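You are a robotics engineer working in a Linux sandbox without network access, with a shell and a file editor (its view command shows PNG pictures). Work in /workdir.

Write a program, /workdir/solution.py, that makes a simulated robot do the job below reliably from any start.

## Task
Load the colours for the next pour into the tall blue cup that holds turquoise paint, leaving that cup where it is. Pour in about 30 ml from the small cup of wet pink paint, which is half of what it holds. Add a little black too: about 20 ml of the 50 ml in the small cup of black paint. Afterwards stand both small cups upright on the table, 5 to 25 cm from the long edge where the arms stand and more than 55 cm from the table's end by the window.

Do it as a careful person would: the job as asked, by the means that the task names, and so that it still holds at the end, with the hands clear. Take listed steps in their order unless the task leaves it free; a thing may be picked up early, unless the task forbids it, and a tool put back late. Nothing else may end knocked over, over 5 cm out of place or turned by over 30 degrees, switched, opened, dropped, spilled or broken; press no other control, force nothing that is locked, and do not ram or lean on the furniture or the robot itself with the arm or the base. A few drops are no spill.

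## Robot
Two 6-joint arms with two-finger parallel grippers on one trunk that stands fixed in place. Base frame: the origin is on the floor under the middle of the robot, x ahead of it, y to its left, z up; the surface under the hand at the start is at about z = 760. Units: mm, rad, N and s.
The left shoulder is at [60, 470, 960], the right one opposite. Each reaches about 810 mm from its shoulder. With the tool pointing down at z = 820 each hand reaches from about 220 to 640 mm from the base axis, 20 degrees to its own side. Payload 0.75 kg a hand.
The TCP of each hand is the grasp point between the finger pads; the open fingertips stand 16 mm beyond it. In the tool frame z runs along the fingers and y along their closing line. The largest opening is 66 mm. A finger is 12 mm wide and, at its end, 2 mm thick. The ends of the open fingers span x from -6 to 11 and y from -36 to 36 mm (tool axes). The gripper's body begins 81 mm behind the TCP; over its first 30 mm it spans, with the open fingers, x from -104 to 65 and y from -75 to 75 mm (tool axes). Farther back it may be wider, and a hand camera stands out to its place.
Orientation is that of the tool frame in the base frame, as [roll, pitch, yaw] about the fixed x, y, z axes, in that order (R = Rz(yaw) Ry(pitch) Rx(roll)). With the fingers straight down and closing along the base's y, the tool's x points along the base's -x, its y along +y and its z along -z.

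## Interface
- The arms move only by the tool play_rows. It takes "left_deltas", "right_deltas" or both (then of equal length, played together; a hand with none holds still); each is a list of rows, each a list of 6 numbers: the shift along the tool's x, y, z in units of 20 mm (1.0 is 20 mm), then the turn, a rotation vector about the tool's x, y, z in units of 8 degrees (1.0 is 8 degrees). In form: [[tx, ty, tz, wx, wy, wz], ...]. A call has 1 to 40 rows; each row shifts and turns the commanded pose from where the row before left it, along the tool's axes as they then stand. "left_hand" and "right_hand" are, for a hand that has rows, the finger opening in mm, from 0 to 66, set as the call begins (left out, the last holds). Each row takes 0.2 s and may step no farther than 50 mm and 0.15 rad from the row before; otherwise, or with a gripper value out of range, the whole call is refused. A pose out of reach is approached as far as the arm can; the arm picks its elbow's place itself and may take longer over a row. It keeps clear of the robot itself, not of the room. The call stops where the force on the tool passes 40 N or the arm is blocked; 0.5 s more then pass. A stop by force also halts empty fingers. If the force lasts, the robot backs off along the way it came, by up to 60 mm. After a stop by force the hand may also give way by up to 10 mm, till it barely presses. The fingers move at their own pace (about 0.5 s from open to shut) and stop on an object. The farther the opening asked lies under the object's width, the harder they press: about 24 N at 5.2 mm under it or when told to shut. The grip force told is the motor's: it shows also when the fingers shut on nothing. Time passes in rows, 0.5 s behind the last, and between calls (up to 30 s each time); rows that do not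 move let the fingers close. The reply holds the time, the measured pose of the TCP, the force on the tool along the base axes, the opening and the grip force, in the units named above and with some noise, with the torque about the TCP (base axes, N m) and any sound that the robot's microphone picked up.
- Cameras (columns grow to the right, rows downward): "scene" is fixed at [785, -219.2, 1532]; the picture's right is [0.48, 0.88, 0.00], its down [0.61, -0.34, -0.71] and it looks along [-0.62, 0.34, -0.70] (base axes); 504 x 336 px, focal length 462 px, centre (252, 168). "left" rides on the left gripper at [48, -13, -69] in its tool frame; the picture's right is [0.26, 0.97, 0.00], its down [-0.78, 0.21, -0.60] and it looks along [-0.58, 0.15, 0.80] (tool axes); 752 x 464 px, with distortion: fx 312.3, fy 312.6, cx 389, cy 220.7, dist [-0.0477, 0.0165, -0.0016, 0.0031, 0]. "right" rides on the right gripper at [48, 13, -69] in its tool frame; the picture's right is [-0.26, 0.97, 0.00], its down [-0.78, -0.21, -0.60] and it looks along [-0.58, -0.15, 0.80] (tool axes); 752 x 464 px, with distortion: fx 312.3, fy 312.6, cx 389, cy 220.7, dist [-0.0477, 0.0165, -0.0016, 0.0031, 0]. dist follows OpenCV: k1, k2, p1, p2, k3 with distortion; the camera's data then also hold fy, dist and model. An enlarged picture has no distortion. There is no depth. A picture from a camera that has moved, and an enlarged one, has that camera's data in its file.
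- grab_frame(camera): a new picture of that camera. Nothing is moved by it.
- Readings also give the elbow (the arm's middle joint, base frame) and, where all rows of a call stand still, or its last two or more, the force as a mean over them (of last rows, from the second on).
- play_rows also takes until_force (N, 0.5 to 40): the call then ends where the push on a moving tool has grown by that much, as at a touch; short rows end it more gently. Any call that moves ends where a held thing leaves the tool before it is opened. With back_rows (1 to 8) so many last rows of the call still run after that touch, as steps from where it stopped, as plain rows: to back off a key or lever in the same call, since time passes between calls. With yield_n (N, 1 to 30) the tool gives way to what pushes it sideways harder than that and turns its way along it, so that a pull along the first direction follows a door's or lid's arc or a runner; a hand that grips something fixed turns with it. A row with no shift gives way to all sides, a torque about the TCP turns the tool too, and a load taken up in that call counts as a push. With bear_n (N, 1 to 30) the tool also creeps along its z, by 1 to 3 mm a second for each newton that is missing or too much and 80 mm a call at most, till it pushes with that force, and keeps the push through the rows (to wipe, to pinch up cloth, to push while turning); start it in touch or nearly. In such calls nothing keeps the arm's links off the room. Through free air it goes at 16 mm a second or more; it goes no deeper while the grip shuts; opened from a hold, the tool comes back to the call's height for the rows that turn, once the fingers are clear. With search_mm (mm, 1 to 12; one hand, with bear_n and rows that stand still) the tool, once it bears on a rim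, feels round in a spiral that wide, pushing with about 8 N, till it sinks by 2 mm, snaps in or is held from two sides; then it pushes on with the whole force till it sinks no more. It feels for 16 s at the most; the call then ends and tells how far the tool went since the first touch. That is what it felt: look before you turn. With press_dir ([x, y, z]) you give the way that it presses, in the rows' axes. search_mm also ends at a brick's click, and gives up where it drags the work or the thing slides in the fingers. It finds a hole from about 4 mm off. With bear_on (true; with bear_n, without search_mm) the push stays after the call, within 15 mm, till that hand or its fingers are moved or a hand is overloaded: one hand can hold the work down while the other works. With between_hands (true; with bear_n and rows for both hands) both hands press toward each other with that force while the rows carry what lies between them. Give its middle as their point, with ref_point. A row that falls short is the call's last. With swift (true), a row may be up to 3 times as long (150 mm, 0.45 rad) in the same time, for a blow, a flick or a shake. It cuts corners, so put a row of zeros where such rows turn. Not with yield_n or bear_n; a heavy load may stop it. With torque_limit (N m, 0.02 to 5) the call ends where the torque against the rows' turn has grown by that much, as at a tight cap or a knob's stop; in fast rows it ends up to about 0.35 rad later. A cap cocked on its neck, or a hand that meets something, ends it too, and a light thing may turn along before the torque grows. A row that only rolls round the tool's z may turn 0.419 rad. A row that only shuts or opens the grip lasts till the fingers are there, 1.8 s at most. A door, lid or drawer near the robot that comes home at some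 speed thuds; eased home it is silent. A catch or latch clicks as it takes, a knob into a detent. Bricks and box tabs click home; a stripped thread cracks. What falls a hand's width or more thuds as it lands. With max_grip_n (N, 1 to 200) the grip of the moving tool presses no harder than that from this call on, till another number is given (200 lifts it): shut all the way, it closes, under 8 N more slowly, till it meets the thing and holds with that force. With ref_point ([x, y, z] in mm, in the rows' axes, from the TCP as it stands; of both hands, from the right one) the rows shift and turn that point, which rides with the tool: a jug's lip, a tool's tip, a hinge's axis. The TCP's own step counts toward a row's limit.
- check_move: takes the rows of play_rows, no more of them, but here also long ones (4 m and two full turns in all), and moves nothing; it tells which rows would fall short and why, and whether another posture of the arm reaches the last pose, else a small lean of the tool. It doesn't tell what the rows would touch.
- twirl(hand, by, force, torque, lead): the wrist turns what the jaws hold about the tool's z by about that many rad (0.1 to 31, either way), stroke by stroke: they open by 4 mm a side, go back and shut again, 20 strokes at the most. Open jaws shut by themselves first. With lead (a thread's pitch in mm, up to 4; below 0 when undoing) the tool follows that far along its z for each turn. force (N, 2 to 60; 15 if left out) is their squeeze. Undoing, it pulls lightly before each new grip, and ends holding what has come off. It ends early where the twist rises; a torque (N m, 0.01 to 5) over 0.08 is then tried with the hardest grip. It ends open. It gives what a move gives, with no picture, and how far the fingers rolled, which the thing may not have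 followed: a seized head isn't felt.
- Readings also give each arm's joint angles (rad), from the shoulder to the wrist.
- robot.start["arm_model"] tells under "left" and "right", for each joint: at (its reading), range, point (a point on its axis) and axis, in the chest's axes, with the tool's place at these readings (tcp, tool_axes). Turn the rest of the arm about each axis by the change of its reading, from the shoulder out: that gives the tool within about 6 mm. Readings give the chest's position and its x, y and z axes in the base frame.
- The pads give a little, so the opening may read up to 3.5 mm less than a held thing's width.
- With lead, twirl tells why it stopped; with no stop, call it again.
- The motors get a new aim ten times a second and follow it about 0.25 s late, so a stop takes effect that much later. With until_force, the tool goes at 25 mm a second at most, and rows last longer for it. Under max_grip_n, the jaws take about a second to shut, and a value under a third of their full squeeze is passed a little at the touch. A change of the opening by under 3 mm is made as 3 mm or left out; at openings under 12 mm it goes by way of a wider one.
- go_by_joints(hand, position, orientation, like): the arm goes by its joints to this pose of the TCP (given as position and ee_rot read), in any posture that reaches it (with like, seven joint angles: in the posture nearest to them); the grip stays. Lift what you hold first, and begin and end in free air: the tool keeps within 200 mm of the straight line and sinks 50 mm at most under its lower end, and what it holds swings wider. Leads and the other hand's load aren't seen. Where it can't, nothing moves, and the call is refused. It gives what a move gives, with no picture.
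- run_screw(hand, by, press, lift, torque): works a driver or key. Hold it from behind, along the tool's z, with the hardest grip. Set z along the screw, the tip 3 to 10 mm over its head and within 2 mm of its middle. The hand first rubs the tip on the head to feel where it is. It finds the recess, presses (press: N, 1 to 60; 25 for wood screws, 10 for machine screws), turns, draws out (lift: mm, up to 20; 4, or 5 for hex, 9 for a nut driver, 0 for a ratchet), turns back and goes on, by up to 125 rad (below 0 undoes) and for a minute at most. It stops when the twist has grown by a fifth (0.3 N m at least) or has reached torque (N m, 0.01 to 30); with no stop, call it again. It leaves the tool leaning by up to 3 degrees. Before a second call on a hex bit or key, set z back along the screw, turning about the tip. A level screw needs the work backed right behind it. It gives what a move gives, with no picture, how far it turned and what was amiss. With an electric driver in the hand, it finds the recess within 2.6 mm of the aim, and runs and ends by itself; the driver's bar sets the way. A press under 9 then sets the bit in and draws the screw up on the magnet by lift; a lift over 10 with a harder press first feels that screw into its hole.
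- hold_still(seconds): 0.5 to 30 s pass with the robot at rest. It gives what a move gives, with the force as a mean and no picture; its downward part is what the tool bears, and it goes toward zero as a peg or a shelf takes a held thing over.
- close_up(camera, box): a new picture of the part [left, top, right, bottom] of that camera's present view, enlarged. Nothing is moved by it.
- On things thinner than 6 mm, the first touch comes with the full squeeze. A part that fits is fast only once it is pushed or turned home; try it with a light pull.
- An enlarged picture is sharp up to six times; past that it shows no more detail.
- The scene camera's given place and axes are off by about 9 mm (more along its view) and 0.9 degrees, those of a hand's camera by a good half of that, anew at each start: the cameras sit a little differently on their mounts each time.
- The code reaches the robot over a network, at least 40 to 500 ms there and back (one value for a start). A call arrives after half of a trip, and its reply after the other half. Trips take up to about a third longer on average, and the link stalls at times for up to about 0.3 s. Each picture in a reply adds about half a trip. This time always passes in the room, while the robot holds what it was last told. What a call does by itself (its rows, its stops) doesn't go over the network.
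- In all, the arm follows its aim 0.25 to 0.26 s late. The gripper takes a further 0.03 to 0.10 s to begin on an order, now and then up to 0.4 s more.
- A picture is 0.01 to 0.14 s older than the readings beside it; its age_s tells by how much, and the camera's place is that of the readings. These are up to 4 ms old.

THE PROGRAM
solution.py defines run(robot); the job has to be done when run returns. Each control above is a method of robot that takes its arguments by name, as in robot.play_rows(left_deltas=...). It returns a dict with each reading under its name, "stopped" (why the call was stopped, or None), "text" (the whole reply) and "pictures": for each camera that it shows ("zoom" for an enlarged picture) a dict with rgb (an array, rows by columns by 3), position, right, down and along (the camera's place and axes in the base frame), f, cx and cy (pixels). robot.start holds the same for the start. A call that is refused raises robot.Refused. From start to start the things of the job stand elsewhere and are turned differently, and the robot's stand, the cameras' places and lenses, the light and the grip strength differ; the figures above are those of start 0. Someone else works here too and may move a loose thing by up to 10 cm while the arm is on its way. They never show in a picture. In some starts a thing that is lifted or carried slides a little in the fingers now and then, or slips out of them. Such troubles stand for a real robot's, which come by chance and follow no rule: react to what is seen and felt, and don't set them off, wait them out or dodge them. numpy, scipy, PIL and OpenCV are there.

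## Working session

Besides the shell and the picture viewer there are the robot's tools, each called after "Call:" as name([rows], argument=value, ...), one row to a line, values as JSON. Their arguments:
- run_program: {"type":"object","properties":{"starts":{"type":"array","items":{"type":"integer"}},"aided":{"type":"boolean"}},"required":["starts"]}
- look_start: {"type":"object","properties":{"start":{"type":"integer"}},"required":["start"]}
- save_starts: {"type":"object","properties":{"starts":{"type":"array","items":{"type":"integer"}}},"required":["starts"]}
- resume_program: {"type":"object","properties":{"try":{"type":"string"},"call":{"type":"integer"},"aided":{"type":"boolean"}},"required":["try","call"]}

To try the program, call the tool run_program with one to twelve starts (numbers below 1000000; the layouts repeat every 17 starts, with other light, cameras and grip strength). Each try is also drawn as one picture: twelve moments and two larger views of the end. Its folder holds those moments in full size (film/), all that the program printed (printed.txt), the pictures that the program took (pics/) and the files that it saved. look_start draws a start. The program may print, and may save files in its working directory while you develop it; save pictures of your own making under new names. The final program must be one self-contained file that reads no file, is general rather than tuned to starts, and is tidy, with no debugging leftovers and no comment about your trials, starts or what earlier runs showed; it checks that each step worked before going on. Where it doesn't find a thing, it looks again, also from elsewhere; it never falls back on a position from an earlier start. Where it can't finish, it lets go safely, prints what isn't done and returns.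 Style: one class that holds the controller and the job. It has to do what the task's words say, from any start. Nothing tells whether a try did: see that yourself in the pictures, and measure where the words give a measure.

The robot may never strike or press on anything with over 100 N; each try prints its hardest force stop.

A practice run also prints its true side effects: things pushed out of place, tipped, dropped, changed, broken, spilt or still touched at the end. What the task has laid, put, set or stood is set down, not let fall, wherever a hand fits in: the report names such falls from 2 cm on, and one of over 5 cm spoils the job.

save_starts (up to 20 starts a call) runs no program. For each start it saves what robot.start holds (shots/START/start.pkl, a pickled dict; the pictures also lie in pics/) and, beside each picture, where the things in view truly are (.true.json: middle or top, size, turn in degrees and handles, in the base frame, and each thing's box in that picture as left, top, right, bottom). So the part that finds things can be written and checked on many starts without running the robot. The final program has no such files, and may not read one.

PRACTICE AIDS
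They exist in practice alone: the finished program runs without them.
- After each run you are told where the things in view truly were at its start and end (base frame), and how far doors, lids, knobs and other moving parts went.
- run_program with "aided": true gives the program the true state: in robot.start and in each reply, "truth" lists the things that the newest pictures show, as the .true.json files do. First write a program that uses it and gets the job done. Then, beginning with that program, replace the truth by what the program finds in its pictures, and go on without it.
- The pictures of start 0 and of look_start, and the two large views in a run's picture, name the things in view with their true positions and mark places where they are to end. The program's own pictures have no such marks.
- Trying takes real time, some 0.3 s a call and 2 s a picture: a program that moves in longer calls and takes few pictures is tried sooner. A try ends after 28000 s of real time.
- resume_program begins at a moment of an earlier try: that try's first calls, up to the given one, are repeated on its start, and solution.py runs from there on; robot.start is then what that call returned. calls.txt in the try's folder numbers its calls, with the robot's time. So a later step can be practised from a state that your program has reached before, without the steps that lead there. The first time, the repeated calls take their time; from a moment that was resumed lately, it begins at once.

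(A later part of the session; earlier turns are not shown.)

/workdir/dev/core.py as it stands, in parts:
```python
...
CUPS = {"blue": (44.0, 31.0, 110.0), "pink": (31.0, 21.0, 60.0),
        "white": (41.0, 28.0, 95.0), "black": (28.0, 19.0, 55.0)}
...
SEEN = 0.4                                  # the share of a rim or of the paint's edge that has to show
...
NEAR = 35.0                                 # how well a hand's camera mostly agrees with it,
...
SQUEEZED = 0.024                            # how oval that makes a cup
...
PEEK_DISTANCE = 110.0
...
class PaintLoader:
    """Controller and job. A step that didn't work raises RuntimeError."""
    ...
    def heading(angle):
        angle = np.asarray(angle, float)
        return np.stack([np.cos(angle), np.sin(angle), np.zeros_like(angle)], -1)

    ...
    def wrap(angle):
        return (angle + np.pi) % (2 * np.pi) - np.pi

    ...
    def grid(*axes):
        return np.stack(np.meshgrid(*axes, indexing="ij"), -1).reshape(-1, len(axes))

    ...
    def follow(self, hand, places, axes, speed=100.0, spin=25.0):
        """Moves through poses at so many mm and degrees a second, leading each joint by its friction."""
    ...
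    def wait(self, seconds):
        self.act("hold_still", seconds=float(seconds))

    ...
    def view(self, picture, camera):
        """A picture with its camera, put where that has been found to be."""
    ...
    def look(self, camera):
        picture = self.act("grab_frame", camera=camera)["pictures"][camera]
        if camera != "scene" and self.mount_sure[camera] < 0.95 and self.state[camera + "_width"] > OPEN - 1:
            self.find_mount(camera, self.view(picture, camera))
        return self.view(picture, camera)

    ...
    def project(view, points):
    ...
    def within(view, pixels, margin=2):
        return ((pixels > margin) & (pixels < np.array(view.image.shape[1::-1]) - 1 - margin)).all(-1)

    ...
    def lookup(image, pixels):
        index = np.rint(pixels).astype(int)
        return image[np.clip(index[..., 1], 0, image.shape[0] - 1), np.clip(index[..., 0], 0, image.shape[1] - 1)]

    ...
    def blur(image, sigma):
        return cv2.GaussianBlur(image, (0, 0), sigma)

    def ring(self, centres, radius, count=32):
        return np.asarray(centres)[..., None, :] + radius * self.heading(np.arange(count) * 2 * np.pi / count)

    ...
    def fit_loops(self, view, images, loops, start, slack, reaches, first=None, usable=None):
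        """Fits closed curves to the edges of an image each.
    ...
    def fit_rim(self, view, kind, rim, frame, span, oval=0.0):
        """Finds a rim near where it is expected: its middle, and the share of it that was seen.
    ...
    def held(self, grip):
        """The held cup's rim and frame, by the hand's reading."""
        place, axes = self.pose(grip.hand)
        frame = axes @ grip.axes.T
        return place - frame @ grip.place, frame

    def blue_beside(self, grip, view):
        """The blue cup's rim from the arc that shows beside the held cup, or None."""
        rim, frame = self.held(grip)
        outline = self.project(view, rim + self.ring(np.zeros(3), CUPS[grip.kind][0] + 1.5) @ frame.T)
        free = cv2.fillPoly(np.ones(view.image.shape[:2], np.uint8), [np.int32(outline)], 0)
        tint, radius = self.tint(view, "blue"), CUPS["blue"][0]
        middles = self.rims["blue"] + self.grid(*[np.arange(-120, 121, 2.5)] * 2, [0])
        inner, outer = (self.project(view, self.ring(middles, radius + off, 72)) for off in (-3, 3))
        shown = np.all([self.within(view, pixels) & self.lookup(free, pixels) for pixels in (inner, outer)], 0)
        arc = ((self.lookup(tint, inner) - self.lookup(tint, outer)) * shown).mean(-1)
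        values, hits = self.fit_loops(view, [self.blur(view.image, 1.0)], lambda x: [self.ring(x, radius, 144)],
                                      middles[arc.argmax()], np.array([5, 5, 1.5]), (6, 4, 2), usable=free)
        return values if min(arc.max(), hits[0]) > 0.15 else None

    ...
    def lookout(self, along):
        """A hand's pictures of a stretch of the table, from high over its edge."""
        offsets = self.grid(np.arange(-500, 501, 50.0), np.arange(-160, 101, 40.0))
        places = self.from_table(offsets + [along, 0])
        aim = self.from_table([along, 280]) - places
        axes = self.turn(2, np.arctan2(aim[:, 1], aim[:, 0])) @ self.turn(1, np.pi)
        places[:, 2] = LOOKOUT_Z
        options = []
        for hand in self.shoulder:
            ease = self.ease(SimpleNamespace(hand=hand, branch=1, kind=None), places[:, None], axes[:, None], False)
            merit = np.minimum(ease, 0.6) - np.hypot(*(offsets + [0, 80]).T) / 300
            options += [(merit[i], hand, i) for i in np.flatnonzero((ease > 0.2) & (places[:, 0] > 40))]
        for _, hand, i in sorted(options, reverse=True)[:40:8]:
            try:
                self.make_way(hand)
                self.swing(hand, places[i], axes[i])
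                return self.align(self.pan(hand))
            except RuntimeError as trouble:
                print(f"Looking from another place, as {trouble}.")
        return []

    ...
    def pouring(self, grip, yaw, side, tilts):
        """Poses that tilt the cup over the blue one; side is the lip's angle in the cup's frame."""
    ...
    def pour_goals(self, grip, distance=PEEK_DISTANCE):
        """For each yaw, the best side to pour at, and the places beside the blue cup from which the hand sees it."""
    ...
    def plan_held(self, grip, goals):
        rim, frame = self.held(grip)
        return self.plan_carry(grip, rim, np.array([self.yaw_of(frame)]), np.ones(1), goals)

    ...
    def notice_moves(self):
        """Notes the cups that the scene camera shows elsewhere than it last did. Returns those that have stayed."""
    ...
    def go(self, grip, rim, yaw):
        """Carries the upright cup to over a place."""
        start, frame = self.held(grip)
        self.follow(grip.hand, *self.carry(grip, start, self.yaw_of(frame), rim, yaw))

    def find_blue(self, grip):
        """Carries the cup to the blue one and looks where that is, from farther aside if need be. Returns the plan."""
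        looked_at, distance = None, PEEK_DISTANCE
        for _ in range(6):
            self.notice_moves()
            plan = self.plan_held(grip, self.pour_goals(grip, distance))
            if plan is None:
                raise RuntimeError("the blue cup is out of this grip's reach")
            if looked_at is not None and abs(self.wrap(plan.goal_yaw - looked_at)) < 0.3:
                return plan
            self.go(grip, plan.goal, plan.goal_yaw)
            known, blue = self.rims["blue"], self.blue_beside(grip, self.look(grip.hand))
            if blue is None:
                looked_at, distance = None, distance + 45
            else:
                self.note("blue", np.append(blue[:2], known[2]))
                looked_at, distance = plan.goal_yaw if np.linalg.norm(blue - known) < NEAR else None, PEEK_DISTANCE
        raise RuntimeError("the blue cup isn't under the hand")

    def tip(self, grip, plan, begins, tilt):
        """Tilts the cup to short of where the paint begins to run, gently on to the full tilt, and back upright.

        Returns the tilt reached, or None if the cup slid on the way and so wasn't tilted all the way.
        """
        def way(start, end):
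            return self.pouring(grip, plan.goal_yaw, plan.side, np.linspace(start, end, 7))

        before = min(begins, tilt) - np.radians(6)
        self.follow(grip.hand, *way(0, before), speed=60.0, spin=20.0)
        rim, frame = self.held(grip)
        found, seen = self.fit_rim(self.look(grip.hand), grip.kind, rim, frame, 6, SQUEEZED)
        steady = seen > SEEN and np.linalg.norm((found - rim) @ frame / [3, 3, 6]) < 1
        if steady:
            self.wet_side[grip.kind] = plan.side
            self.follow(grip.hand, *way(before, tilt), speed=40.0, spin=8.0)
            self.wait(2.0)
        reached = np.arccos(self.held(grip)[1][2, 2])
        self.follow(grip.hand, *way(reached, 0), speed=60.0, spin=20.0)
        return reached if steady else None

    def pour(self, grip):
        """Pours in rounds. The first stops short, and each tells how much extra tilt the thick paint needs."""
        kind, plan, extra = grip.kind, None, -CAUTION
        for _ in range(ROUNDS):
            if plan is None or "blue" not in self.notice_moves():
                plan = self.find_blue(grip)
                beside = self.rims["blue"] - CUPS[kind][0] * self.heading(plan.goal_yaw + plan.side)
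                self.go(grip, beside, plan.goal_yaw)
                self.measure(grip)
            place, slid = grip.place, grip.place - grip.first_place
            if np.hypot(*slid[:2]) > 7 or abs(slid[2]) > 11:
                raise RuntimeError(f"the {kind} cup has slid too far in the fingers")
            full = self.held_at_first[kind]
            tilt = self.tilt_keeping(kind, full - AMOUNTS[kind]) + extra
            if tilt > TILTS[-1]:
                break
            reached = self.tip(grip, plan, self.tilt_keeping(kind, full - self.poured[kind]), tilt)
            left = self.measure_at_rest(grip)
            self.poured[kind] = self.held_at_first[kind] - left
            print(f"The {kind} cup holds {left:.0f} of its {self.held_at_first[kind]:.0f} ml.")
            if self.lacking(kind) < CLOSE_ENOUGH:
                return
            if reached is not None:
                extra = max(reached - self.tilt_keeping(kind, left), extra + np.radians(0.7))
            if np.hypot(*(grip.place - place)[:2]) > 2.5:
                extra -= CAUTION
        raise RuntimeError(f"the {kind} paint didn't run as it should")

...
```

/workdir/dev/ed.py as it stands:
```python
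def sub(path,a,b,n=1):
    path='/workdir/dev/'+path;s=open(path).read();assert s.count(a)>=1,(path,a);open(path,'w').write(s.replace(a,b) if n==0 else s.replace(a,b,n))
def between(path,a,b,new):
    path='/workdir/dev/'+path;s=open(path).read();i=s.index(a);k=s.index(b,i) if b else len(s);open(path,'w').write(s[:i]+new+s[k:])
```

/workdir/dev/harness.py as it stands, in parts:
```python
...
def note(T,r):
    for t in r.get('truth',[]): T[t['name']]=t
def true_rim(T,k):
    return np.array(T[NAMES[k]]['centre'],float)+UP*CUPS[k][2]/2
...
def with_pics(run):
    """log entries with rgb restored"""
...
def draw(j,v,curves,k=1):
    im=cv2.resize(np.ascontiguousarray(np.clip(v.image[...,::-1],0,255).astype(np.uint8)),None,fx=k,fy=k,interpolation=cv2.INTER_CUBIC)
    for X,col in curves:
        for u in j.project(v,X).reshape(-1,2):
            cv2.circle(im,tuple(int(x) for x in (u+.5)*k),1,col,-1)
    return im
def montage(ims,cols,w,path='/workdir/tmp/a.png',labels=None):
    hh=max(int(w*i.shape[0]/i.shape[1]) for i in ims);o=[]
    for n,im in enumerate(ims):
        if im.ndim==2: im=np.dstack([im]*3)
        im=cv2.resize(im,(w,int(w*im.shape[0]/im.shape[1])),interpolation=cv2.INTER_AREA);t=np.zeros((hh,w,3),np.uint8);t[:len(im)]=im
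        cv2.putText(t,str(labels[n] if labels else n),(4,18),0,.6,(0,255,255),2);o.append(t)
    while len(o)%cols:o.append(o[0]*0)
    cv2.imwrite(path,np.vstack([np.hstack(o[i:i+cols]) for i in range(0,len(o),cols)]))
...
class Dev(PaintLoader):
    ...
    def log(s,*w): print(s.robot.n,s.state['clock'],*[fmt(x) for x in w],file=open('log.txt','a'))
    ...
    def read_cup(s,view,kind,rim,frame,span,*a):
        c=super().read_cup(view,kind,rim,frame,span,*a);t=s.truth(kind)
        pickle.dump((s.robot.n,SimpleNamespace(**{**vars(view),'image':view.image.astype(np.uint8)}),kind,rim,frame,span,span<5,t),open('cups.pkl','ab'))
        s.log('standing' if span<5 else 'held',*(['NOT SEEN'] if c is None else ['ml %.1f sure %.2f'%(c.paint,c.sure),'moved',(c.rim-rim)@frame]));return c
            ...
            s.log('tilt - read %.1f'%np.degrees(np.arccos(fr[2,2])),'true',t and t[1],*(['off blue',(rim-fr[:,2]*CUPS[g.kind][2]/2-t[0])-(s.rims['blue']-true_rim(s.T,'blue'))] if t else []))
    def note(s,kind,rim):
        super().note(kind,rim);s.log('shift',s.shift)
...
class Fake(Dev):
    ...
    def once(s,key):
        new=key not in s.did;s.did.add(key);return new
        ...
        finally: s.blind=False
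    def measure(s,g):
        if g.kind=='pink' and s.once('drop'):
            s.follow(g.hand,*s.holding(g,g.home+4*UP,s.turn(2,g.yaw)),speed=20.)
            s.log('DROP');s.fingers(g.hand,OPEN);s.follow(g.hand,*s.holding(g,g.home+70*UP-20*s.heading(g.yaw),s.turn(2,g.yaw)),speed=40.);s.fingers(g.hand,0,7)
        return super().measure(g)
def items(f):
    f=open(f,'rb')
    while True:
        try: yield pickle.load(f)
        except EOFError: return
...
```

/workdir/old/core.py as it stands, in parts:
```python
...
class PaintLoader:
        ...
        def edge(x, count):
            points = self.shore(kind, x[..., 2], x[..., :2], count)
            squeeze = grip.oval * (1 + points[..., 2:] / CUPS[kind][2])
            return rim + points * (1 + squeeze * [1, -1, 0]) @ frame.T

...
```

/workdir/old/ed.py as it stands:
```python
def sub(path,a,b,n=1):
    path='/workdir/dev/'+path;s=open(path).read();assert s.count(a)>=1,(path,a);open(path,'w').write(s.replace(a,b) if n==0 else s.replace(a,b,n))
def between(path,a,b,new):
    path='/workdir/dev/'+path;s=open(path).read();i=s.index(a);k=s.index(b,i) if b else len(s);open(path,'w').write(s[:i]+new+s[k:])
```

View /workdir/tmp/a.png

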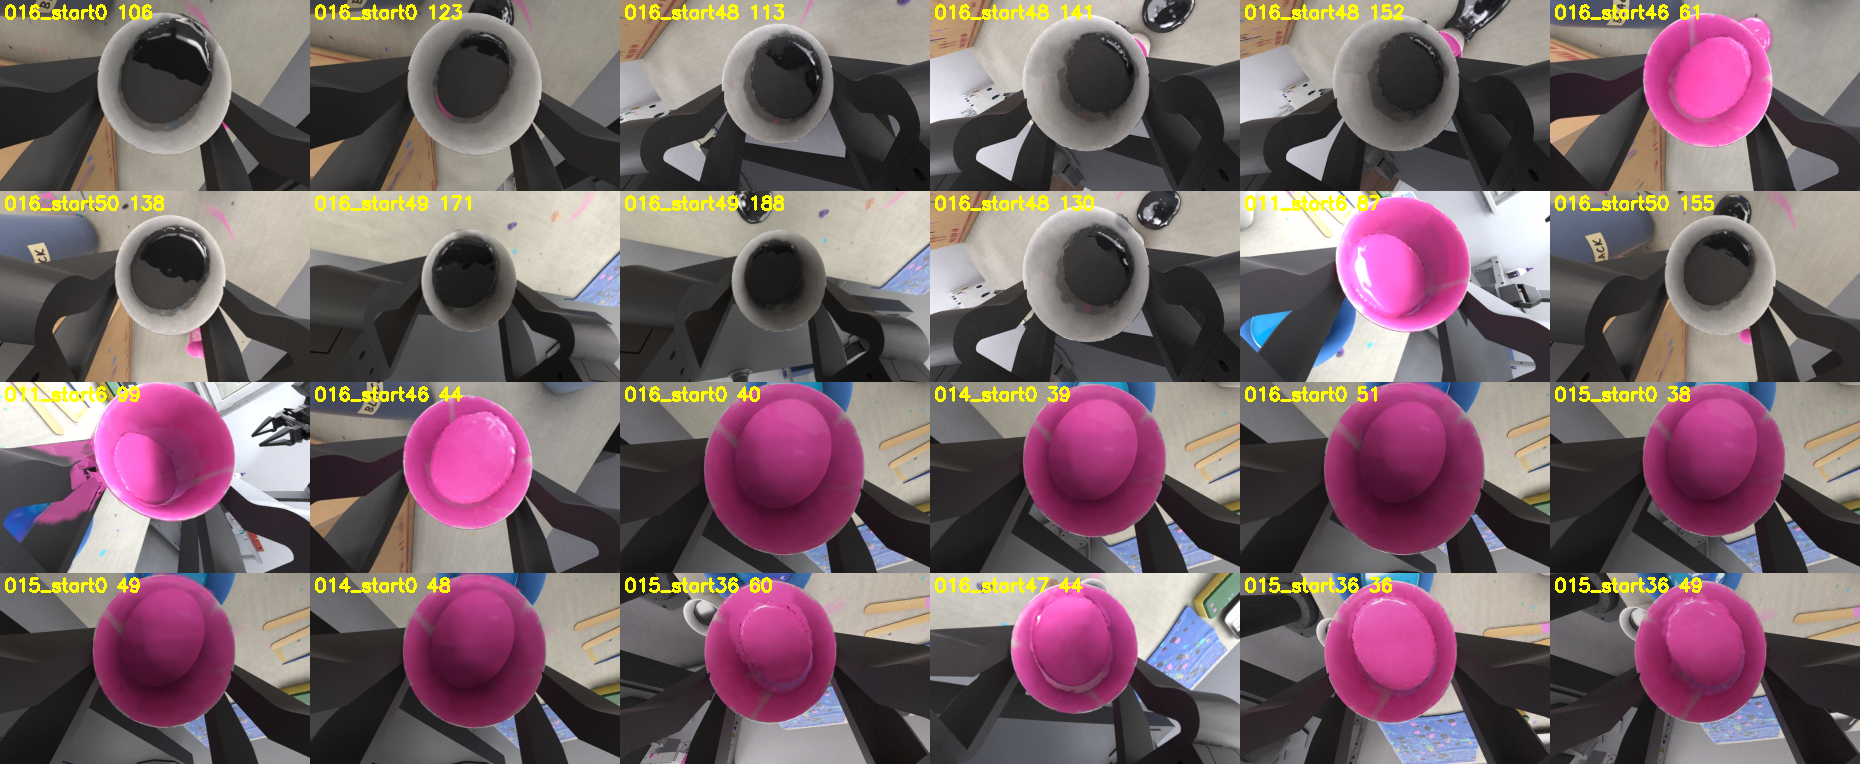

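```bash
cd /workdir; cat > tmp/w5.py <<'E'
import sys,os;sys.path.insert(0,'/workdir/dev')
from harness import *
ims=[];lab=[]
for run,ns in (('016_start0',(40,51)),('015_start0',(38,49)),('015_start36',(36,49,60)),('016_start47',(44,))):
    L=with_pics(run);s=PaintLoader(SimpleNamespace(start=L[0][3]));T={}
    for n,name,kw,d in L:
        s.state.update(d);note(T,d)
        if n in ns:
            (c,p),=d['pictures'].items();view=s.view(p,c)
            m=s.tint(view,'pink').astype(np.uint8);k,lb,st,_=cv2.connectedComponentsWithStats(m);m=(lb==1+st[1:,4].argmax()).astype(np.uint8)
            free=1-cv2.dilate(cv2.fillPoly(m*0,[cv2.convexHull(cv2.findNonZero(m))],1),np.ones((15,15),np.uint8))
            known=true=true_rim(T,'blue')
            tint, radius = s.tint(view, "blue"), CUPS["blue"][0]
            middles = known + s.grid(*[np.arange(-120, 121, 2.5)] * 2, [0])
            inner, outer = (s.project(view, s.ring(middles, radius + off, 72)) for off in (-3, 3))
            shown = np.all([s.within(view, pixels) & s.lookup(free, pixels) for pixels in (inner, outer)], 0)
            arc = ((s.lookup(tint, inner) - s.lookup(tint, outer)) * shown).mean(-1)
            b=arc.argmax()
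            values, hits = s.fit_loops(view, [s.blur(view.image, 1.0)], lambda x: [s.ring(x, radius, 144)],middles[b], np.array([5, 5, 1.5]), (6, 4, 2), usable=free)
            print(run,n,'arc %.2f hits %.2f'%(arc.max(),hits[0]),values-true,'far best',arc[np.linalg.norm(middles-middles[b],axis=1)>20].max())
            ims.append(draw(s,view,[(s.ring(values,radius,144),(0,255,255))]));lab.append(f'{run} {n}')
montage(ims,4,470,labels=lab)
E
python3 tmp/w5.py
```

```text
016_start0 40 arc 0.08 hits 0.13 [ 3.4  5.2 -0. ] far best 0.083333336
016_start0 51 arc 0.08 hits 0.13 [ 3.6  4.7 -0. ] far best 0.055555556
015_start0 38 arc 0.11 hits 0.31 [ 100.2 -120.    -5.1] far best 0.083333336
015_start0 49 arc 0.08 hits 0.16 [ 3.6  4.2 -0.1] far best 0.06944445
015_start36 36 arc 0.12 hits 0.21 [-3.4 -1.5  4.3] far best 0.055555556
015_start36 49 arc 0.11 hits 0.17 [-3.  -1.5  3.6] far best 0.06944445
015_start36 60 arc 0.11 hits 0.16 [-1.9 -1.2  3.8] far best 0.06944445
016_start47 44 arc 0.03 hits 0.07 [-100.   -51.1   -0. ] far best 0.027777778
```

View /workdir/tmp/a.png

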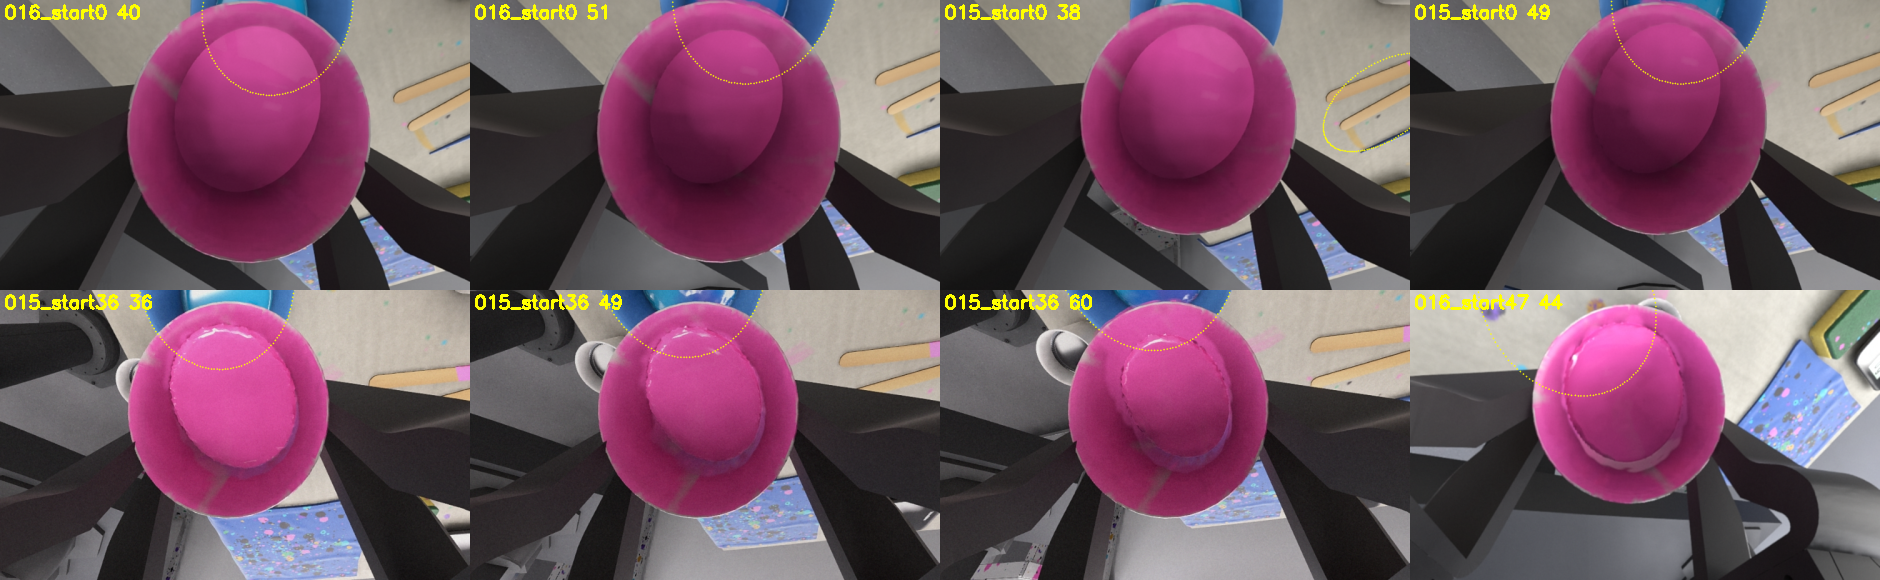

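```bash
cd /workdir; cat > tmp/e1.py <<'E'
import sys;sys.path.insert(0,'/workdir/dev')
from ed import sub,between
f='core.py'
sub(f,"return values if min(arc.max(), hits[0]) > 0.15 else None",
 'return np.append(values[:2], self.rims["blue"][2]) if arc.max() > 0.2 and hits[0] > 0.13 else None')
between(f,"    def find_blue(self, grip):","    def pour(self, grip):",'''    def find_blue(self, grip):
        """Carries the cup to the blue one and looks where that is, from farther aside if need be. Returns the plan."""
        looked_at, distance = None, PEEK_DISTANCE
        for _ in range(6):
            if looked_at is None:
                self.notice_moves()
            goals = self.pour_goals(grip, distance)
            if looked_at is not None:
                goals.worths += 0.3 * (np.abs(self.wrap(goals.yaws - looked_at)) < 0.3)
            plan = self.plan_held(grip, goals)
            if plan is None:
                raise RuntimeError("the blue cup is out of this grip's reach")
            if looked_at is not None and abs(self.wrap(plan.goal_yaw - looked_at)) < 0.3:
                return plan
            self.go(grip, plan.goal, plan.goal_yaw)
            blue, looked_at = self.blue_beside(grip, self.look(grip.hand)), None
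            distance = distance + 45 if blue is None else PEEK_DISTANCE
            if blue is not None and np.linalg.norm(blue - self.rims["blue"]) < NEAR:
                self.note("blue", blue)
                looked_at = plan.goal_yaw
            elif blue is not None:
                self.rims["blue"] = blue
        raise RuntimeError("the blue cup isn't under the hand")

    def ready(self, grip):
        """Whether the tilted cup is still firm in the fingers and the blue one under it. Corrects the aim."""
        view, known = self.look(grip.hand), self.rims["blue"]
        rim, frame = self.held(grip)
        found, seen = self.fit_rim(view, grip.kind, rim, frame, 6, SQUEEZED)
        if seen < SEEN or np.linalg.norm((found - rim) @ frame / [3, 3, 6]) > 1:
            return False
        blue = self.blue_beside(grip, view)
        if blue is None:
            self.notice_moves()
        else:
            self.rims["blue"] = blue
        return np.linalg.norm(self.rims["blue"] - known) < NEAR

    def tip(self, grip, plan, begins, tilt):
        """Tilts the cup to short of where the paint begins to run, gently on to the full tilt, and back upright.

        Returns the tilt reached, or None if something was amiss and the cup wasn't tilted all the way.
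        """
        def way(start, end):
            return self.pouring(grip, plan.goal_yaw, plan.side, np.linspace(start, end, 7))

        before = min(begins, tilt) - np.radians(6)
        back = way(before, 0)
        self.follow(grip.hand, *way(0, before), speed=60.0, spin=20.0)
        reached = None
        if self.ready(grip):
            self.wet_side[grip.kind] = plan.side
            self.follow(grip.hand, *way(before, tilt), speed=40.0, spin=8.0)
            self.wait(2.0)
            reached = np.arccos(self.held(grip)[1][2, 2])
            back = way(reached, 0)
        self.follow(grip.hand, *back, speed=60.0, spin=20.0)
        return reached

''')
sub(f,'''            if reached is not None:
                extra = max(''','''            if reached is None:
                plan = None
            else:
                extra = max(''')
f='harness.py'
sub(f,'''    def measure(s,g):
        if g.kind=='pink' and s.once('drop'):''','''    def tip(s,g,plan,*a):
        if s.once('t'+g.kind) and s.rng.random()<0.6:
            d=s.rng.uniform(20,70)*s.heading(s.rng.uniform(0,6.28));s.rims['blue']=s.rims['blue']+d;s.sighted['blue']=s.sighted['blue']+d;s.log('JOLT at tip',d)
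        return super().tip(g,plan,*a)
    def measure(s,g):
        if g.kind=='pink' and s.rng.random()<0 and s.once('drop'):''')
sub(f,"    def note(s,kind,rim):","""    def ready(s,g):
        r=super().ready(g);s.log('ready',r);return r
    def note(s,kind,rim):""")
E
python3 tmp/e1.py; awk 'length>120' dev/core.py; python3 -c "import sys;sys.path.insert(0,'dev');import harness"
```

```text
(no output)
```

```bash
cd /workdir; python3 - <<'E'
import sys;sys.path.insert(0,'/workdir/dev')
from ed import sub
sub('core.py','''            except RuntimeError as trouble:
                print(f"Trouble: {trouble}.")''','''            except (RuntimeError, ValueError) as trouble:
                print(f"Trouble: {trouble}.")''')
E
```

```text
(no output)
```

Call:
run_program(starts=[6,15,7,5,0,9], aided=true)

```text
start 6: the program ran to its end; ended at 534 s after 227 calls; force stops 0; side effects: none; picture: runs/019_start6/film.png
truly, at the start (base frame, mm): used cup with dried pink paint middle [473.0, 148.0, 790.0], turned -67.0 degrees; blue rinsing cup middle [532.0, -52.0, 815.0], turned -164.0 degrees; table front edge top [455.0, 350.0, 760.0], turned -90.0 degrees; small paint cup middle [500.0, -189.0, 788.0], turned -162.0 degrees
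truly, at the end (base frame, mm): used cup with dried pink paint middle [429.0, 48.0, 790.0], turned -69.0 degrees; blue rinsing cup middle [532.0, -52.0, 815.0], turned -164.0 degrees; table front edge top [455.0, 350.0, 760.0], turned -90.0 degrees; small paint cup middle [427.0, -133.0, 788.0], turned -158.0 degrees; microfibre cloth middle [451.0, -581.0, 762.0], its own corners [[295.0, -412.0, 740.0], [295.0, -735.0, 737.0], [606.0, -743.0, 763.0], [608.0, -420.0, 765.0]], 100% lying open
The pink cup holds 44 of its 60 ml.
The pink cup holds 32 of its 60 ml.
The pink cup holds 30 of its 60 ml.
The black cup holds 36 of its 48 ml.
The black cup holds 31 of its 48 ml.
The black cup holds 25 of its 48 ml.
Poured 30 ml of pink paint.
Poured 24 ml of black paint.

start 15: the program ran to its end; ended at 449 s after 204 calls; force stops 0; side effects: spilled 15 ml or g; something was spilt; picture: runs/019_start15/film.png
truly, at the start (base frame, mm): used cup with dried pink paint middle [326.0, 87.0, 790.0], turned -77.0 degrees; blue rinsing cup middle [438.0, 94.0, 815.0], turned -177.0 degrees; table front edge top [355.0, 350.0, 760.0], turned -90.0 degrees; small paint cup middle [410.0, -159.0, 788.0], turned -49.0 degrees; black paint bottle nozzle cap middle [650.0, 111.0, 978.0], turned -105.0 degrees; white mixing cup middle [600.0, -110.0, 808.0], turned -90.0 degrees
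truly, at the end (base frame, mm): used cup with dried pink paint middle [319.0, 177.0, 790.0], turned -83.0 degrees; blue rinsing cup middle [438.0, 94.0, 815.0], turned -177.0 degrees; small paint cup middle [385.0, -43.0, 788.0], turned -59.0 degrees; microfibre cloth middle [351.0, -581.0, 762.0], its own corners [[195.0, -412.0, 740.0], [196.0, -735.0, 737.0], [506.0, -743.0, 763.0], [508.0, -420.0, 765.0]], 100% lying open; sponge middle [564.0, -468.0, 776.0]
The pink cup holds 53 of its 60 ml.
The pink cup holds 31 of its 60 ml.
The black cup holds 31 of its 49 ml.
The black cup holds 26 of its 49 ml.
Poured 28 ml of pink paint.
Poured 23 ml of black paint.

start 7: the program ran to its end; ended at 467 s after 191 calls; force stops 0; side effects: none; picture: runs/019_start7/film.png
truly, at the start (base frame, mm): used cup with dried pink paint middle [425.0, 310.0, 790.0], turned -137.0 degrees; blue rinsing cup middle [500.0, 118.0, 815.0], turned -133.0 degrees; table front edge top [405.0, 500.0, 760.0], turned -90.0 degrees; small paint cup middle [301.0, -34.0, 788.0], turned 169.0 degrees; black paint bottle nozzle cap middle [700.0, 280.0, 978.0], turned -105.0 degrees; black paint bottle middle [700.0, 280.0, 864.0], turned -105.0 degrees
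truly, at the end (base frame, mm): used cup with dried pink paint middle [413.0, 327.0, 790.0], turned -137.0 degrees; blue rinsing cup middle [500.0, 118.0, 815.0], turned -133.0 degrees; table front edge top [405.0, 500.0, 760.0], turned -90.0 degrees; small paint cup middle [370.0, 456.0, 788.0], turned -159.0 degrees; microfibre cloth middle [401.0, -431.0, 762.0], its own corners [[245.0, -262.0, 740.0], [246.0, -585.0, 737.0], [556.0, -593.0, 763.0], [558.0, -270.0, 765.0]], 100% lying open
The pink cup holds 57 of its 59 ml.
The pink cup holds 47 of its 59 ml.
The pink cup holds 31 of its 59 ml.
The pink cup holds 28 of its 59 ml.
Trouble: the black cup isn't where it was.
The black cup holds 48 of its 48 ml.
The black cup holds 38 of its 48 ml.
The black cup holds 30 of its 48 ml.
Poured 31 ml of pink paint.
Poured 18 ml of black paint.

start 5: the program ran to its end; ended at 503 s after 194 calls; force stops 0; side effects: none; picture: runs/019_start5/film.png
truly, at the start (base frame, mm): used cup with dried pink paint middle [418.0, 341.0, 790.0], turned 66.0 degrees; blue rinsing cup middle [514.0, 98.0, 815.0], turned 29.0 degrees; table front edge top [405.0, 500.0, 760.0], turned -90.0 degrees; small paint cup middle [331.0, 18.0, 788.0], turned -178.0 degrees; black paint bottle nozzle cap middle [643.0, 200.0, 978.0], turned -105.0 degrees; black paint bottle middle [643.0, 200.0, 864.0], turned -105.0 degrees
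truly, at the end (base frame, mm): used cup with dried pink paint middle [426.0, 352.0, 790.0], turned 44.0 degrees; blue rinsing cup middle [514.0, 98.0, 815.0], turned 29.0 degrees; table front edge top [405.0, 500.0, 760.0], turned -90.0 degrees; small paint cup middle [422.0, 471.0, 788.0], turned -166.0 degrees; microfibre cloth middle [401.0, -431.0, 762.0], its own corners [[245.0, -262.0, 740.0], [246.0, -585.0, 737.0], [556.0, -593.0, 763.0], [558.0, -270.0, 765.0]], 100% lying open
The pink cup holds 36 of its 59 ml.
The pink cup holds 32 of its 59 ml.
The pink cup holds 31 of its 59 ml.
The pink cup holds 30 of its 59 ml.
The black cup holds 36 of its 48 ml.
The black cup holds 29 of its 48 ml.
Poured 29 ml of pink paint.
Poured 19 ml of black paint.

start 0: the program ran to its end; ended at 432 s after 212 calls; force stops 0; side effects: none; picture: runs/019_start0/film.png
truly, at the start (base frame, mm): used cup with dried pink paint middle [337.0, 358.0, 790.0], turned -115.0 degrees; blue rinsing cup middle [447.0, 109.0, 815.0], turned 21.0 degrees; table front edge top [405.0, 500.0, 760.0], turned -90.0 degrees; small paint cup middle [337.0, -91.0, 788.0], turned -13.0 degrees; black paint bottle nozzle cap middle [627.0, 200.0, 978.0], turned -105.0 degrees; black paint bottle middle [627.0, 200.0, 864.0], turned -105.0 degrees
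truly, at the end (base frame, mm): used cup with dried pink paint middle [381.0, 358.0, 790.0], turned -116.0 degrees; blue rinsing cup middle [447.0, 109.0, 815.0], turned 21.0 degrees; table front edge top [405.0, 500.0, 760.0], turned -90.0 degrees; small paint cup middle [445.0, 486.0, 788.0], turned -22.0 degrees; microfibre cloth middle [401.0, -431.0, 762.0], its own corners [[245.0, -262.0, 740.0], [246.0, -585.0, 737.0], [556.0, -593.0, 763.0], [558.0, -270.0, 765.0]], 100% lying open
The pink cup holds 50 of its 59 ml.
The pink cup holds 31 of its 59 ml.
Trouble: the blue cup isn't under the hand.
The black cup holds 39 of its 50 ml.
The black cup holds 31 of its 50 ml.
Poured 28 ml of pink paint.
Poured 19 ml of black paint.

start 9: the program ran to its end; ended at 409 s after 196 calls; force stops 0; side effects: none; picture: runs/019_start9/film.png
truly, at the start (base frame, mm): used cup with dried pink paint middle [528.0, 178.0, 790.0], turned -95.0 degrees; blue rinsing cup middle [487.0, 65.0, 815.0], turned 150.0 degrees; table front edge top [405.0, 400.0, 760.0], turned -90.0 degrees; small paint cup middle [325.0, -79.0, 788.0], turned 6.0 degrees; black paint bottle nozzle cap middle [648.0, 100.0, 978.0], turned -105.0 degrees
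truly, at the end (base frame, mm): used cup with dried pink paint middle [428.0, 201.0, 790.0], turned -65.0 degrees; blue rinsing cup middle [487.0, 65.0, 815.0], turned 150.0 degrees; table front edge top [405.0, 400.0, 760.0], turned -90.0 degrees; small paint cup middle [372.0, 327.0, 788.0], turned 42.0 degrees; microfibre cloth middle [401.0, -531.0, 762.0], its own corners [[245.0, -362.0, 740.0], [245.0, -685.0, 737.0], [556.0, -693.0, 763.0], [558.0, -370.0, 765.0]], 100% lying open
Trouble: no hand can take the pink cup where it has to go.
The pink cup holds 44 of its 59 ml.
The pink cup holds 31 of its 59 ml.
Trouble: the blue cup is out of this grip's reach.
The black cup holds 48 of its 49 ml.
The black cup holds 38 of its 49 ml.
The black cup holds 30 of its 49 ml.
Poured 29 ml of pink paint.
Poured 19 ml of black paint.
```

```bash
cd /workdir; for s in 15 6; do echo == $s; grep -E "JOLT|blue|shift|plan|ready|held" runs/019_start$s/log.txt | grep -v "scene"; done; echo; grep -E "JOLT|blue|ready" runs/019_start0/log.txt | sed -n 1,60p
```

```text
== 15
14 23.7 JOLT pink [-52.   83.4   0. ]
14 23.7 plan pink True left 1 0.88 [-100.  -75.  -15.]
18 31.9 plan pink True left 1 0.88 [-85. -75. -15.]
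34 51.9 shift [ 0.    0.   -1.44]
37 57.0 held ml 59.7 sure 0.94 moved [ 1.  -2.7 -1.6]
38 61.2 JOLT blue [52.9 37.   0. ]
40 63.5 blue [-61.1 -39.4   0. ] err [-3.1 -4.6 -1.4]
42 66.2 blue [-6.6 -0.3  0. ] err [-9.6 -4.9 -1.4]
42 66.2 shift [ 0.    0.   -1.44]
44 69.0 held ml 59.4 sure 0.92 moved [ 0.2   0.63 -0.04]
44 69.0 JOLT at tip [ 15.4 -35.3   0. ]
46 73.8 blue None
47 73.8 ready True
50 81.2 tilt - read 52.2 true 48 off blue [-2.  43.4  0.8]
53 96.0 held ml 52.0 sure 0.85 moved [ 0.07 -0.06  0.11]
55 105.7 held ml 52.6 sure 0.87 moved [ 0.15 -0.18 -0.13]
57 117.4 held ml 53.3 sure 0.85 moved [0.01 0.08 0.1 ]
59 131.1 held ml 52.1 sure 0.83 moved [-0.33 -0.05  0.02]
63 135.8 blue [-14.9  37.8   0. ] err [-9.1 -2.4 -1.4]
66 138.5 blue [-0.9 -2.6  0. ] err [-10.   -5.   -1.4]
66 138.5 shift [-14.9  -0.9  -1.4]
68 141.3 held ml 46.4 sure 0.76 moved [-0.01  0.23 -0.39]
70 145.7 blue [13.8 13.1  0. ] err [ 3.8  8.1 -1.4]
70 145.7 ready True
73 153.8 tilt - read 63.7 true 60 off blue [ 1.1 -5.3  3. ]
76 169.2 held ml 31.0 sure 0.95 moved [-0.03 -0.34  0.35]
78 179.0 held ml 31.4 sure 0.97 moved [ 0.07  0.12 -0.09]
82 186.6 held ml 31.4 sure 0.97 moved [-0.27  0.31 -0.68]
93 207.4 JOLT black [-45.5  47.5   0. ]
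93 207.4 plan black True left 1 0.59 [-45.   0.  15.]
96 213.9 plan black False right 1 1.01 [90. 90.  0.]
110 239.2 shift [-14.9  -0.9  -3.1]
113 244.4 held ml 48.2 sure 0.93 moved [ 1.  -3.5 -1.3]
117 253.4 held ml 48.5 sure 0.92 moved [ 0.06 -0.01  0.  ]
129 274.7 plan black True left 1 0.53 [-20.   0.  15.]
145 298.6 shift [-3.  -4.6 -1.6]
148 304.2 held ml 47.3 sure 0.92 moved [ 1.34 -0.94  0.13]
149 308.3 JOLT blue [-12.9  52.7   0. ]
151 312.5 blue [-11.8 -32.8   0. ] err [-9.  24.2 -1.6]
151 312.5 shift [ -0.5 -23.1  -1.6]
153 315.6 held ml 48.5 sure 0.94 moved [-1.3   0.17  0.36]
153 315.6 JOLT at tip [53.  45.7  0. ]
155 320.2 blue None
156 320.2 ready True
159 327.1 tilt - read 48.4 true 52 off blue [-42.2 -68.7  -3.6]
162 341.6 held ml 31.9 sure 0.87 moved [ 0.42  0.02 -0.11]
164 351.0 held ml 31.0 sure 0.80 moved [ 0.53  0.22 -0.2 ]
166 362.4 held ml 31.3 sure 0.81 moved [-0.4  -0.39  0.28]
170 366.2 blue [-42.8 -59.8   0. ] err [ 1.1 10.1 -1.6]
173 369.0 blue [14.1 29.8  0. ] err [16.6  3.6 -1.6]
173 369.0 shift [13.6  6.7 -1.6]
175 371.7 held ml 30.2 sure 0.81 moved [-0.16 -0.37 -0.37]
177 376.0 blue [-20.4   6.3   0. ] err [-3.8  9.9 -1.6]
177 376.0 ready True
180 381.7 tilt - read 50.3 true 56 off blue [ 4.6 -9.9 -5.8]
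183 396.3 held ml 28.0 sure 0.76 moved [0.42 0.68 0.49]
185 405.8 held ml 25.7 sure 0.78 moved [ 0.13 -0.28 -0.42]
187 417.3 held ml 25.8 sure 0.78 moved [ 0.04 -0.    0.12]
191 424.9 held ml 24.7 sure 0.84 moved [-0.08 -0.25 -0.01]
== 6
13 22.7 JOLT pink [12.6 60.5  0. ]
13 22.7 plan pink False left 1 1.01 [-90. -90.   0.]
17 32.4 plan pink False left 1 1.01 [-90. -90.   0.]
29 48.9 shift [ 0.    0.   -0.43]
32 54.3 held ml 59.6 sure 0.89 moved [ 1.   2.3 -1. ]
36 63.3 held ml 59.5 sure 0.88 moved [ 0.01  0.51 -0.61]
48 83.6 plan pink True right 1 0.82 [ 30.   0. -45.]
64 105.9 shift [  9.5 -13.2   0.9]
67 110.8 held ml 58.8 sure 0.96 moved [ 0.6 -3.9 -1.1]
68 114.7 JOLT blue [-39.7  54.3   0. ]
70 117.3 blue [ 41.1 -61.9   0. ] err [  7.1 -16.5   0.9]
72 119.3 blue [3.7 2.1 0. ] err [ 10.8 -14.4   0.9]
72 119.3 shift [  9.5 -13.2   0.9]
74 122.1 held ml 58.7 sure 0.94 moved [-0.31  0.57  0.63]
76 125.8 blue [-11.6   7.    0. ] err [-0.8 -7.4  0.9]
76 125.8 ready True
79 132.8 tilt - read 51.9 true 53 off blue [3.1 5.5 2.6]
82 147.4 held ml 39.9 sure 0.75 moved [-0.22 -0.37 -0.21]
84 157.0 held ml 41.7 sure 0.78 moved [-0.23  0.16 -0.04]
86 168.7 held ml 43.5 sure 0.89 moved [ 0.31 -0.05  0.07]
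88 182.3 held ml 43.9 sure 0.89 moved [-0.02 -0.26  0.  ]
92 186.8 blue [10.7 -7.1  0. ] err [  9.9 -14.5   0.9]
92 186.8 shift [ 15.6 -18.6   0.9]
94 189.6 held ml 43.7 sure 0.90 moved [ 0.02  0.2  -0.07]
96 194.0 blue [-11.8   7.3   0. ] err [-1.9 -7.2  0.9]
96 194.0 ready True
99 200.7 tilt - read 58.9 true 59 off blue [4.1 5.3 2.4]
102 215.8 held ml 31.6 sure 0.91 moved [ 0.02 -0.13 -0.08]
104 225.4 held ml 31.7 sure 0.98 moved [-0.25 -0.46 -0.19]
107 230.4 blue [-1.42  0.19  0.  ] err [-3.3 -7.   0.9]
107 230.4 ready True
110 236.4 tilt - read 60.0 true 60 off blue [5.5 4.9 2.3]
113 251.4 held ml 22.8 sure 0.81 moved [0.28 0.26 0.26]
115 260.9 held ml 29.5 sure 0.90 moved [-0.34  0.03 -0.24]
117 272.4 held ml 29.9 sure 0.88 moved [ 0.13 -0.25 -0.01]
121 279.9 held ml 28.0 sure 0.87 moved [-0.6  0.5  6.4]
132 300.9 JOLT black [ 73.9 -33.4   0. ]
132 300.9 plan black True right 1 1.00 [-10.  -5. -45.]
135 304.3 plan black True right 1 1.01 [85. 85. 45.]
150 325.6 shift [ 15.6 -18.6   5.3]
153 330.6 held ml 48.4 sure 0.93 moved [ 1.2 -4.7 -0.8]
154 334.4 JOLT blue [-89.3  -0.8   0. ]
156 336.1 blue [101.5   3.    0. ] err [ 9.  -4.8  5.3]
158 338.4 blue [-0.6 -5.4  0. ] err [  8.3 -10.2   5.3]
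158 338.4 shift [ 15.6 -18.6   5.3]
160 341.3 held ml 48.2 sure 0.96 moved [-0.18 -0.36 -0.22]
162 344.8 blue [-1.2  8.   0. ] err [ 7.2 -2.3  5.3]
162 344.8 ready True
165 351.3 tilt - read 48.2 true 48 off blue [-5.5 -0.5 -7.4]
168 365.8 held ml 35.7 sure 0.85 moved [-0.11  0.64 -0.11]
170 375.1 held ml 35.2 sure 0.84 moved [ 0.37 -0.4  -0.07]
172 386.4 held ml 35.8 sure 0.89 moved [-0.14  0.06  0.15]
174 399.7 held ml 35.6 sure 0.85 moved [-0.04  0.1   0.2 ]
178 403.1 blue [ 1.  -8.3  0. ] err [  8.2 -10.5   5.3]
178 403.1 shift [ 15.6 -18.6   5.3]
180 405.8 held ml 37.3 sure 0.95 moved [ 0.53 -0.99 -0.1 ]
182 409.7 blue [-0.5  7.9  0. ] err [ 7.7 -2.6  5.3]
182 409.7 ready True
185 415.6 tilt - read 52.8 true 53 off blue [-5.7 -0.  -6.9]
188 430.2 held ml 31.4 sure 0.85 moved [-0.47  0.95 -0.2 ]
190 439.5 held ml 31.3 sure 0.93 moved [-0.17 -0.24  0.13]
194 442.9 blue [ 0.5 -7.8  0. ] err [  8.2 -10.4   5.3]
194 442.9 shift [ 15.6 -18.6   5.3]
196 445.9 held ml 31.3 sure 0.94 moved [ 0.1  -0.06 -0.18]
198 450.1 blue [-0.3  8.   0. ] err [ 8.  -2.4  5.3]
198 450.1 ready True
201 455.9 tilt - read 54.9 true 55 off blue [-6.3 -1.2 -7.8]
204 470.7 held ml 26.5 sure 0.83 moved [ 0.07  0.19 -0.04]
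206 480.0 held ml 27.2 sure 0.92 moved [-0.15 -0.01  0.05]
208 491.3 held ml 24.7 sure 0.87 moved [0.11 0.02 0.02]
210 504.6 held ml 24.6 sure 0.87 moved [-0.13 -0.15 -0.02]
214 510.6 held ml 24.4 sure 0.88 moved [ 0.29  0.09 -0.28]

14 23.5 JOLT pink [42.5 -0.7  0. ]
31 50.8 JOLT blue [ 53.6 -29.5   0. ]
33 54.0 blue None
35 55.8 blue [-21.5  35.    0. ] err [-6.  13.6  1.2]
37 57.4 blue [ 1.08 -1.47  0.  ] err [-4.9 12.2  1.2]
39 59.9 JOLT at tip [29.7 19.4  0. ]
41 64.0 blue None
42 64.0 scene blue 0.67 [-61.4 -23.7   0. ]
42 64.0 ready True
45 70.7 tilt - read 52.4 true 50 off blue [-22.7 -29.1   1.9]
55 119.7 scene blue 0.65 [-61.4 -23.7   0. ]
56 119.7 scene blue 0.63 [-61.4 -20.6   0. ]
58 123.9 blue None
59 123.9 scene blue 0.92 [-61.4 -20.6   0. ]
61 126.8 blue [29.3  5.8  0. ] err [-7.4 16.8  1.2]
65 134.0 blue None
66 134.0 scene blue 0.92 [ 1.43 -1.71  0.  ]
66 134.0 ready True
69 141.4 tilt - read 62.7 true 61 off blue [ 10.7 -14.6   3.7]
79 190.9 scene blue 0.76 [-1.71 -1.71  0.  ]
93 218.1 JOLT black [35.8 46.4  0. ]
118 253.3 JOLT blue [-82.2  -3.3   0. ]
120 257.2 blue None
122 258.9 blue None
124 263.9 blue None
126 266.9 blue None
128 268.7 blue None
130 270.5 blue None
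148 303.2 scene blue 0.95 [-1.71  1.43  0.  ]
168 330.8 scene blue 0.94 [-1.71  1.43  0.  ]
170 334.6 blue [1.3 3.1 0. ] err [8.9 5.7 7.1]
174 340.3 blue None
175 340.3 scene blue 0.92 [-1.71  1.43  0.  ]
175 340.3 ready True
178 346.6 tilt - read 46.9 true 47 off blue [-8.4 -2.3 -8.2]
184 369.7 scene blue 0.76 [-1.71 -1.71  0.  ]
186 373.4 blue None
187 373.4 scene blue 0.90 [-1.71  1.43  0.  ]
187 373.4 ready True
190 379.3 tilt - read 52.9 true 53 off blue [-8.2 -1.4 -8.8]
196 402.8 scene blue 0.75 [-1.71 -1.71  0.  ]
212 431.9 scene blue 0.93 [ 1.43 -1.71  0.  ]
```

```bash
cd /workdir; grep -E "^(47|156|60|61) " runs/019_start15/log.txt; echo; cat runs/01[4-9]*/log.txt | grep "scene blue" | awk '{print $5}' | sort -n | uniq -c | head -40 | tr '\n' ' '; echo; grep "scene blue 0\.[0-5]" runs/01[4-9]*/log.txt | head -30
cat > tmp/w6.py <<'E'
import sys,os;sys.path.insert(0,'/workdir/dev')
from harness import *
s=PaintLoader.__new__(PaintLoader)
ims=[];lab=[]
for run,ns in (('019_start15',(46,47,155,156)),):
  for n,name,kw,d in with_pics(run):
    if n in ns:
        for c,p in d['pictures'].items(): ims.append(p['rgb'][...,::-1].copy());lab.append(f'{n} {c}')
for n,view,kind,rim,frame,span,st,t in items('/workdir/runs/019_start6/cups.pkl'):
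    if n in (174,180,190,196,204,206,208,210):
        view.image=view.image.astype(np.float32);c=s.read_cup(view,kind,rim,frame,span,SQUEEZED,0.)
        im=draw(s,view,[(c.edge[::2],(0,255,255))],2);p=s.project(view,c.rim)*2;x,y=p.astype(int)
        ims.append(im[max(y-300,0):y+300,x-450:x+450]);lab.append(f'{n} {c.paint:.1f}')
montage(ims,4,470,labels=lab)
E
python3 tmp/w6.py
```

```text
47 73.8 scene blue 0.67 [-4.9 36.   0. ]
47 73.8 scene black 1.00 [-0. -2.  0.]
47 73.8 ready True
60 131.1 scene blue 0.41 [-4.9 36.   0. ]
60 131.1 scene black 1.00 [-0. -2.  0.]
61 131.1 scene blue 0.44 [-4.9 36.   0. ]
61 131.1 scene black 1.00 [-0. -2.  0.]
156 320.2 scene blue 0.63 [-39.4 -96.    0. ]
156 320.2 scene pink 0.49 [-2.7 -0.5  0. ]
156 320.2 ready True

      5 0.00       1 0.22       1 0.25       2 0.28       1 0.29       2 0.41       1 0.43       3 0.44       4 0.45       1 0.46       2 0.47       1 0.49       2 0.51       1 0.56       3 0.59       7 0.60       3 0.61       3 0.62       4 0.63       2 0.64       2 0.65       1 0.66       7 0.67       1 0.68       5 0.69       3 0.70       3 0.71       4 0.72       2 0.73       6 0.74      10 0.75      12 0.76       6 0.77       1 0.78       6 0.79       5 0.80       7 0.81       4 0.82       6 0.83       4 0.84 
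runs/016_start47/log.txt:37 64.3 scene blue 0.56 [-1.71  1.43  0.  ]
runs/016_start49/log.txt:58 117.4 scene blue 0.59 [1.43 1.43 0.  ]
runs/016_start49/log.txt:92 205.7 scene blue 0.59 [1.43 1.43 0.  ]
runs/016_start50/log.txt:39 71.5 scene blue 0.41 [36. 14.  0.]
runs/016_start50/log.txt:42 74.9 scene blue 0.44 [-77.1  42.3   0. ]
runs/016_start50/log.txt:65 146.3 scene blue 0.44 [48.6 17.1  0. ]
runs/016_start50/log.txt:82 183.4 scene blue 0.43 [48.6 17.1  0. ]
runs/017_start5/log.txt:50 108.5 scene blue 0.45 [-1.7  4.6  0. ]
runs/017_start5/log.txt:56 115.1 scene blue 0.45 [-4.9  4.6  0. ]
runs/017_start5/log.txt:62 121.6 scene blue 0.45 [-4.9  1.4  0. ]
runs/018_start12/log.txt:103 184.7 scene blue 0.59 [ 1.4 -4.9  0. ]
runs/018_start12/log.txt:215 424.1 scene blue 0.28 [ 4.6 10.9  0. ]
runs/018_start12/log.txt:216 424.1 scene blue 0.29 [1.4 7.7 0. ]
runs/018_start12/log.txt:232 463.0 scene blue 0.25 [4.6 7.7 0. ]
runs/018_start12/log.txt:233 463.0 scene blue 0.28 [4.6 7.7 0. ]
runs/018_start12/log.txt:249 502.1 scene blue 0.22 [-1.7  4.6  0. ]
runs/018_start5/log.txt:188 420.0 scene blue 0.45 [4.6 4.6 0. ]
runs/018_start5/log.txt:189 420.0 scene blue 0.46 [1.4 4.6 0. ]
runs/018_start5/log.txt:205 464.6 scene blue 0.51 [ 4.6 -1.7  0. ]
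runs/019_start15/log.txt:60 131.1 scene blue 0.41 [-4.9 36.   0. ]
runs/019_start15/log.txt:61 131.1 scene blue 0.44 [-4.9 36.   0. ]
runs/019_start15/log.txt:79 179.0 scene blue 0.51 [-14.3 -11.1   0. ]
runs/019_start5/log.txt:162 424.3 scene blue 0.47 [ 54.9 -14.3   0. ]
runs/019_start5/log.txt:163 424.3 scene blue 0.47 [ 58.  -14.3   0. ]
runs/019_start5/log.txt:178 468.6 scene blue 0.49 [54.9 -8.   0. ]
runs/019_start6/log.txt:175 399.7 scene blue 0.00 [0. 0. 0.]
runs/019_start6/log.txt:176 399.7 scene blue 0.00 [0. 0. 0.]
runs/019_start6/log.txt:191 439.5 scene blue 0.00 [0. 0. 0.]
runs/019_start6/log.txt:192 439.5 scene blue 0.00 [0. 0. 0.]
runs/019_start6/log.txt:211 504.6 scene blue 0.00 [0. 0. 0.]
```

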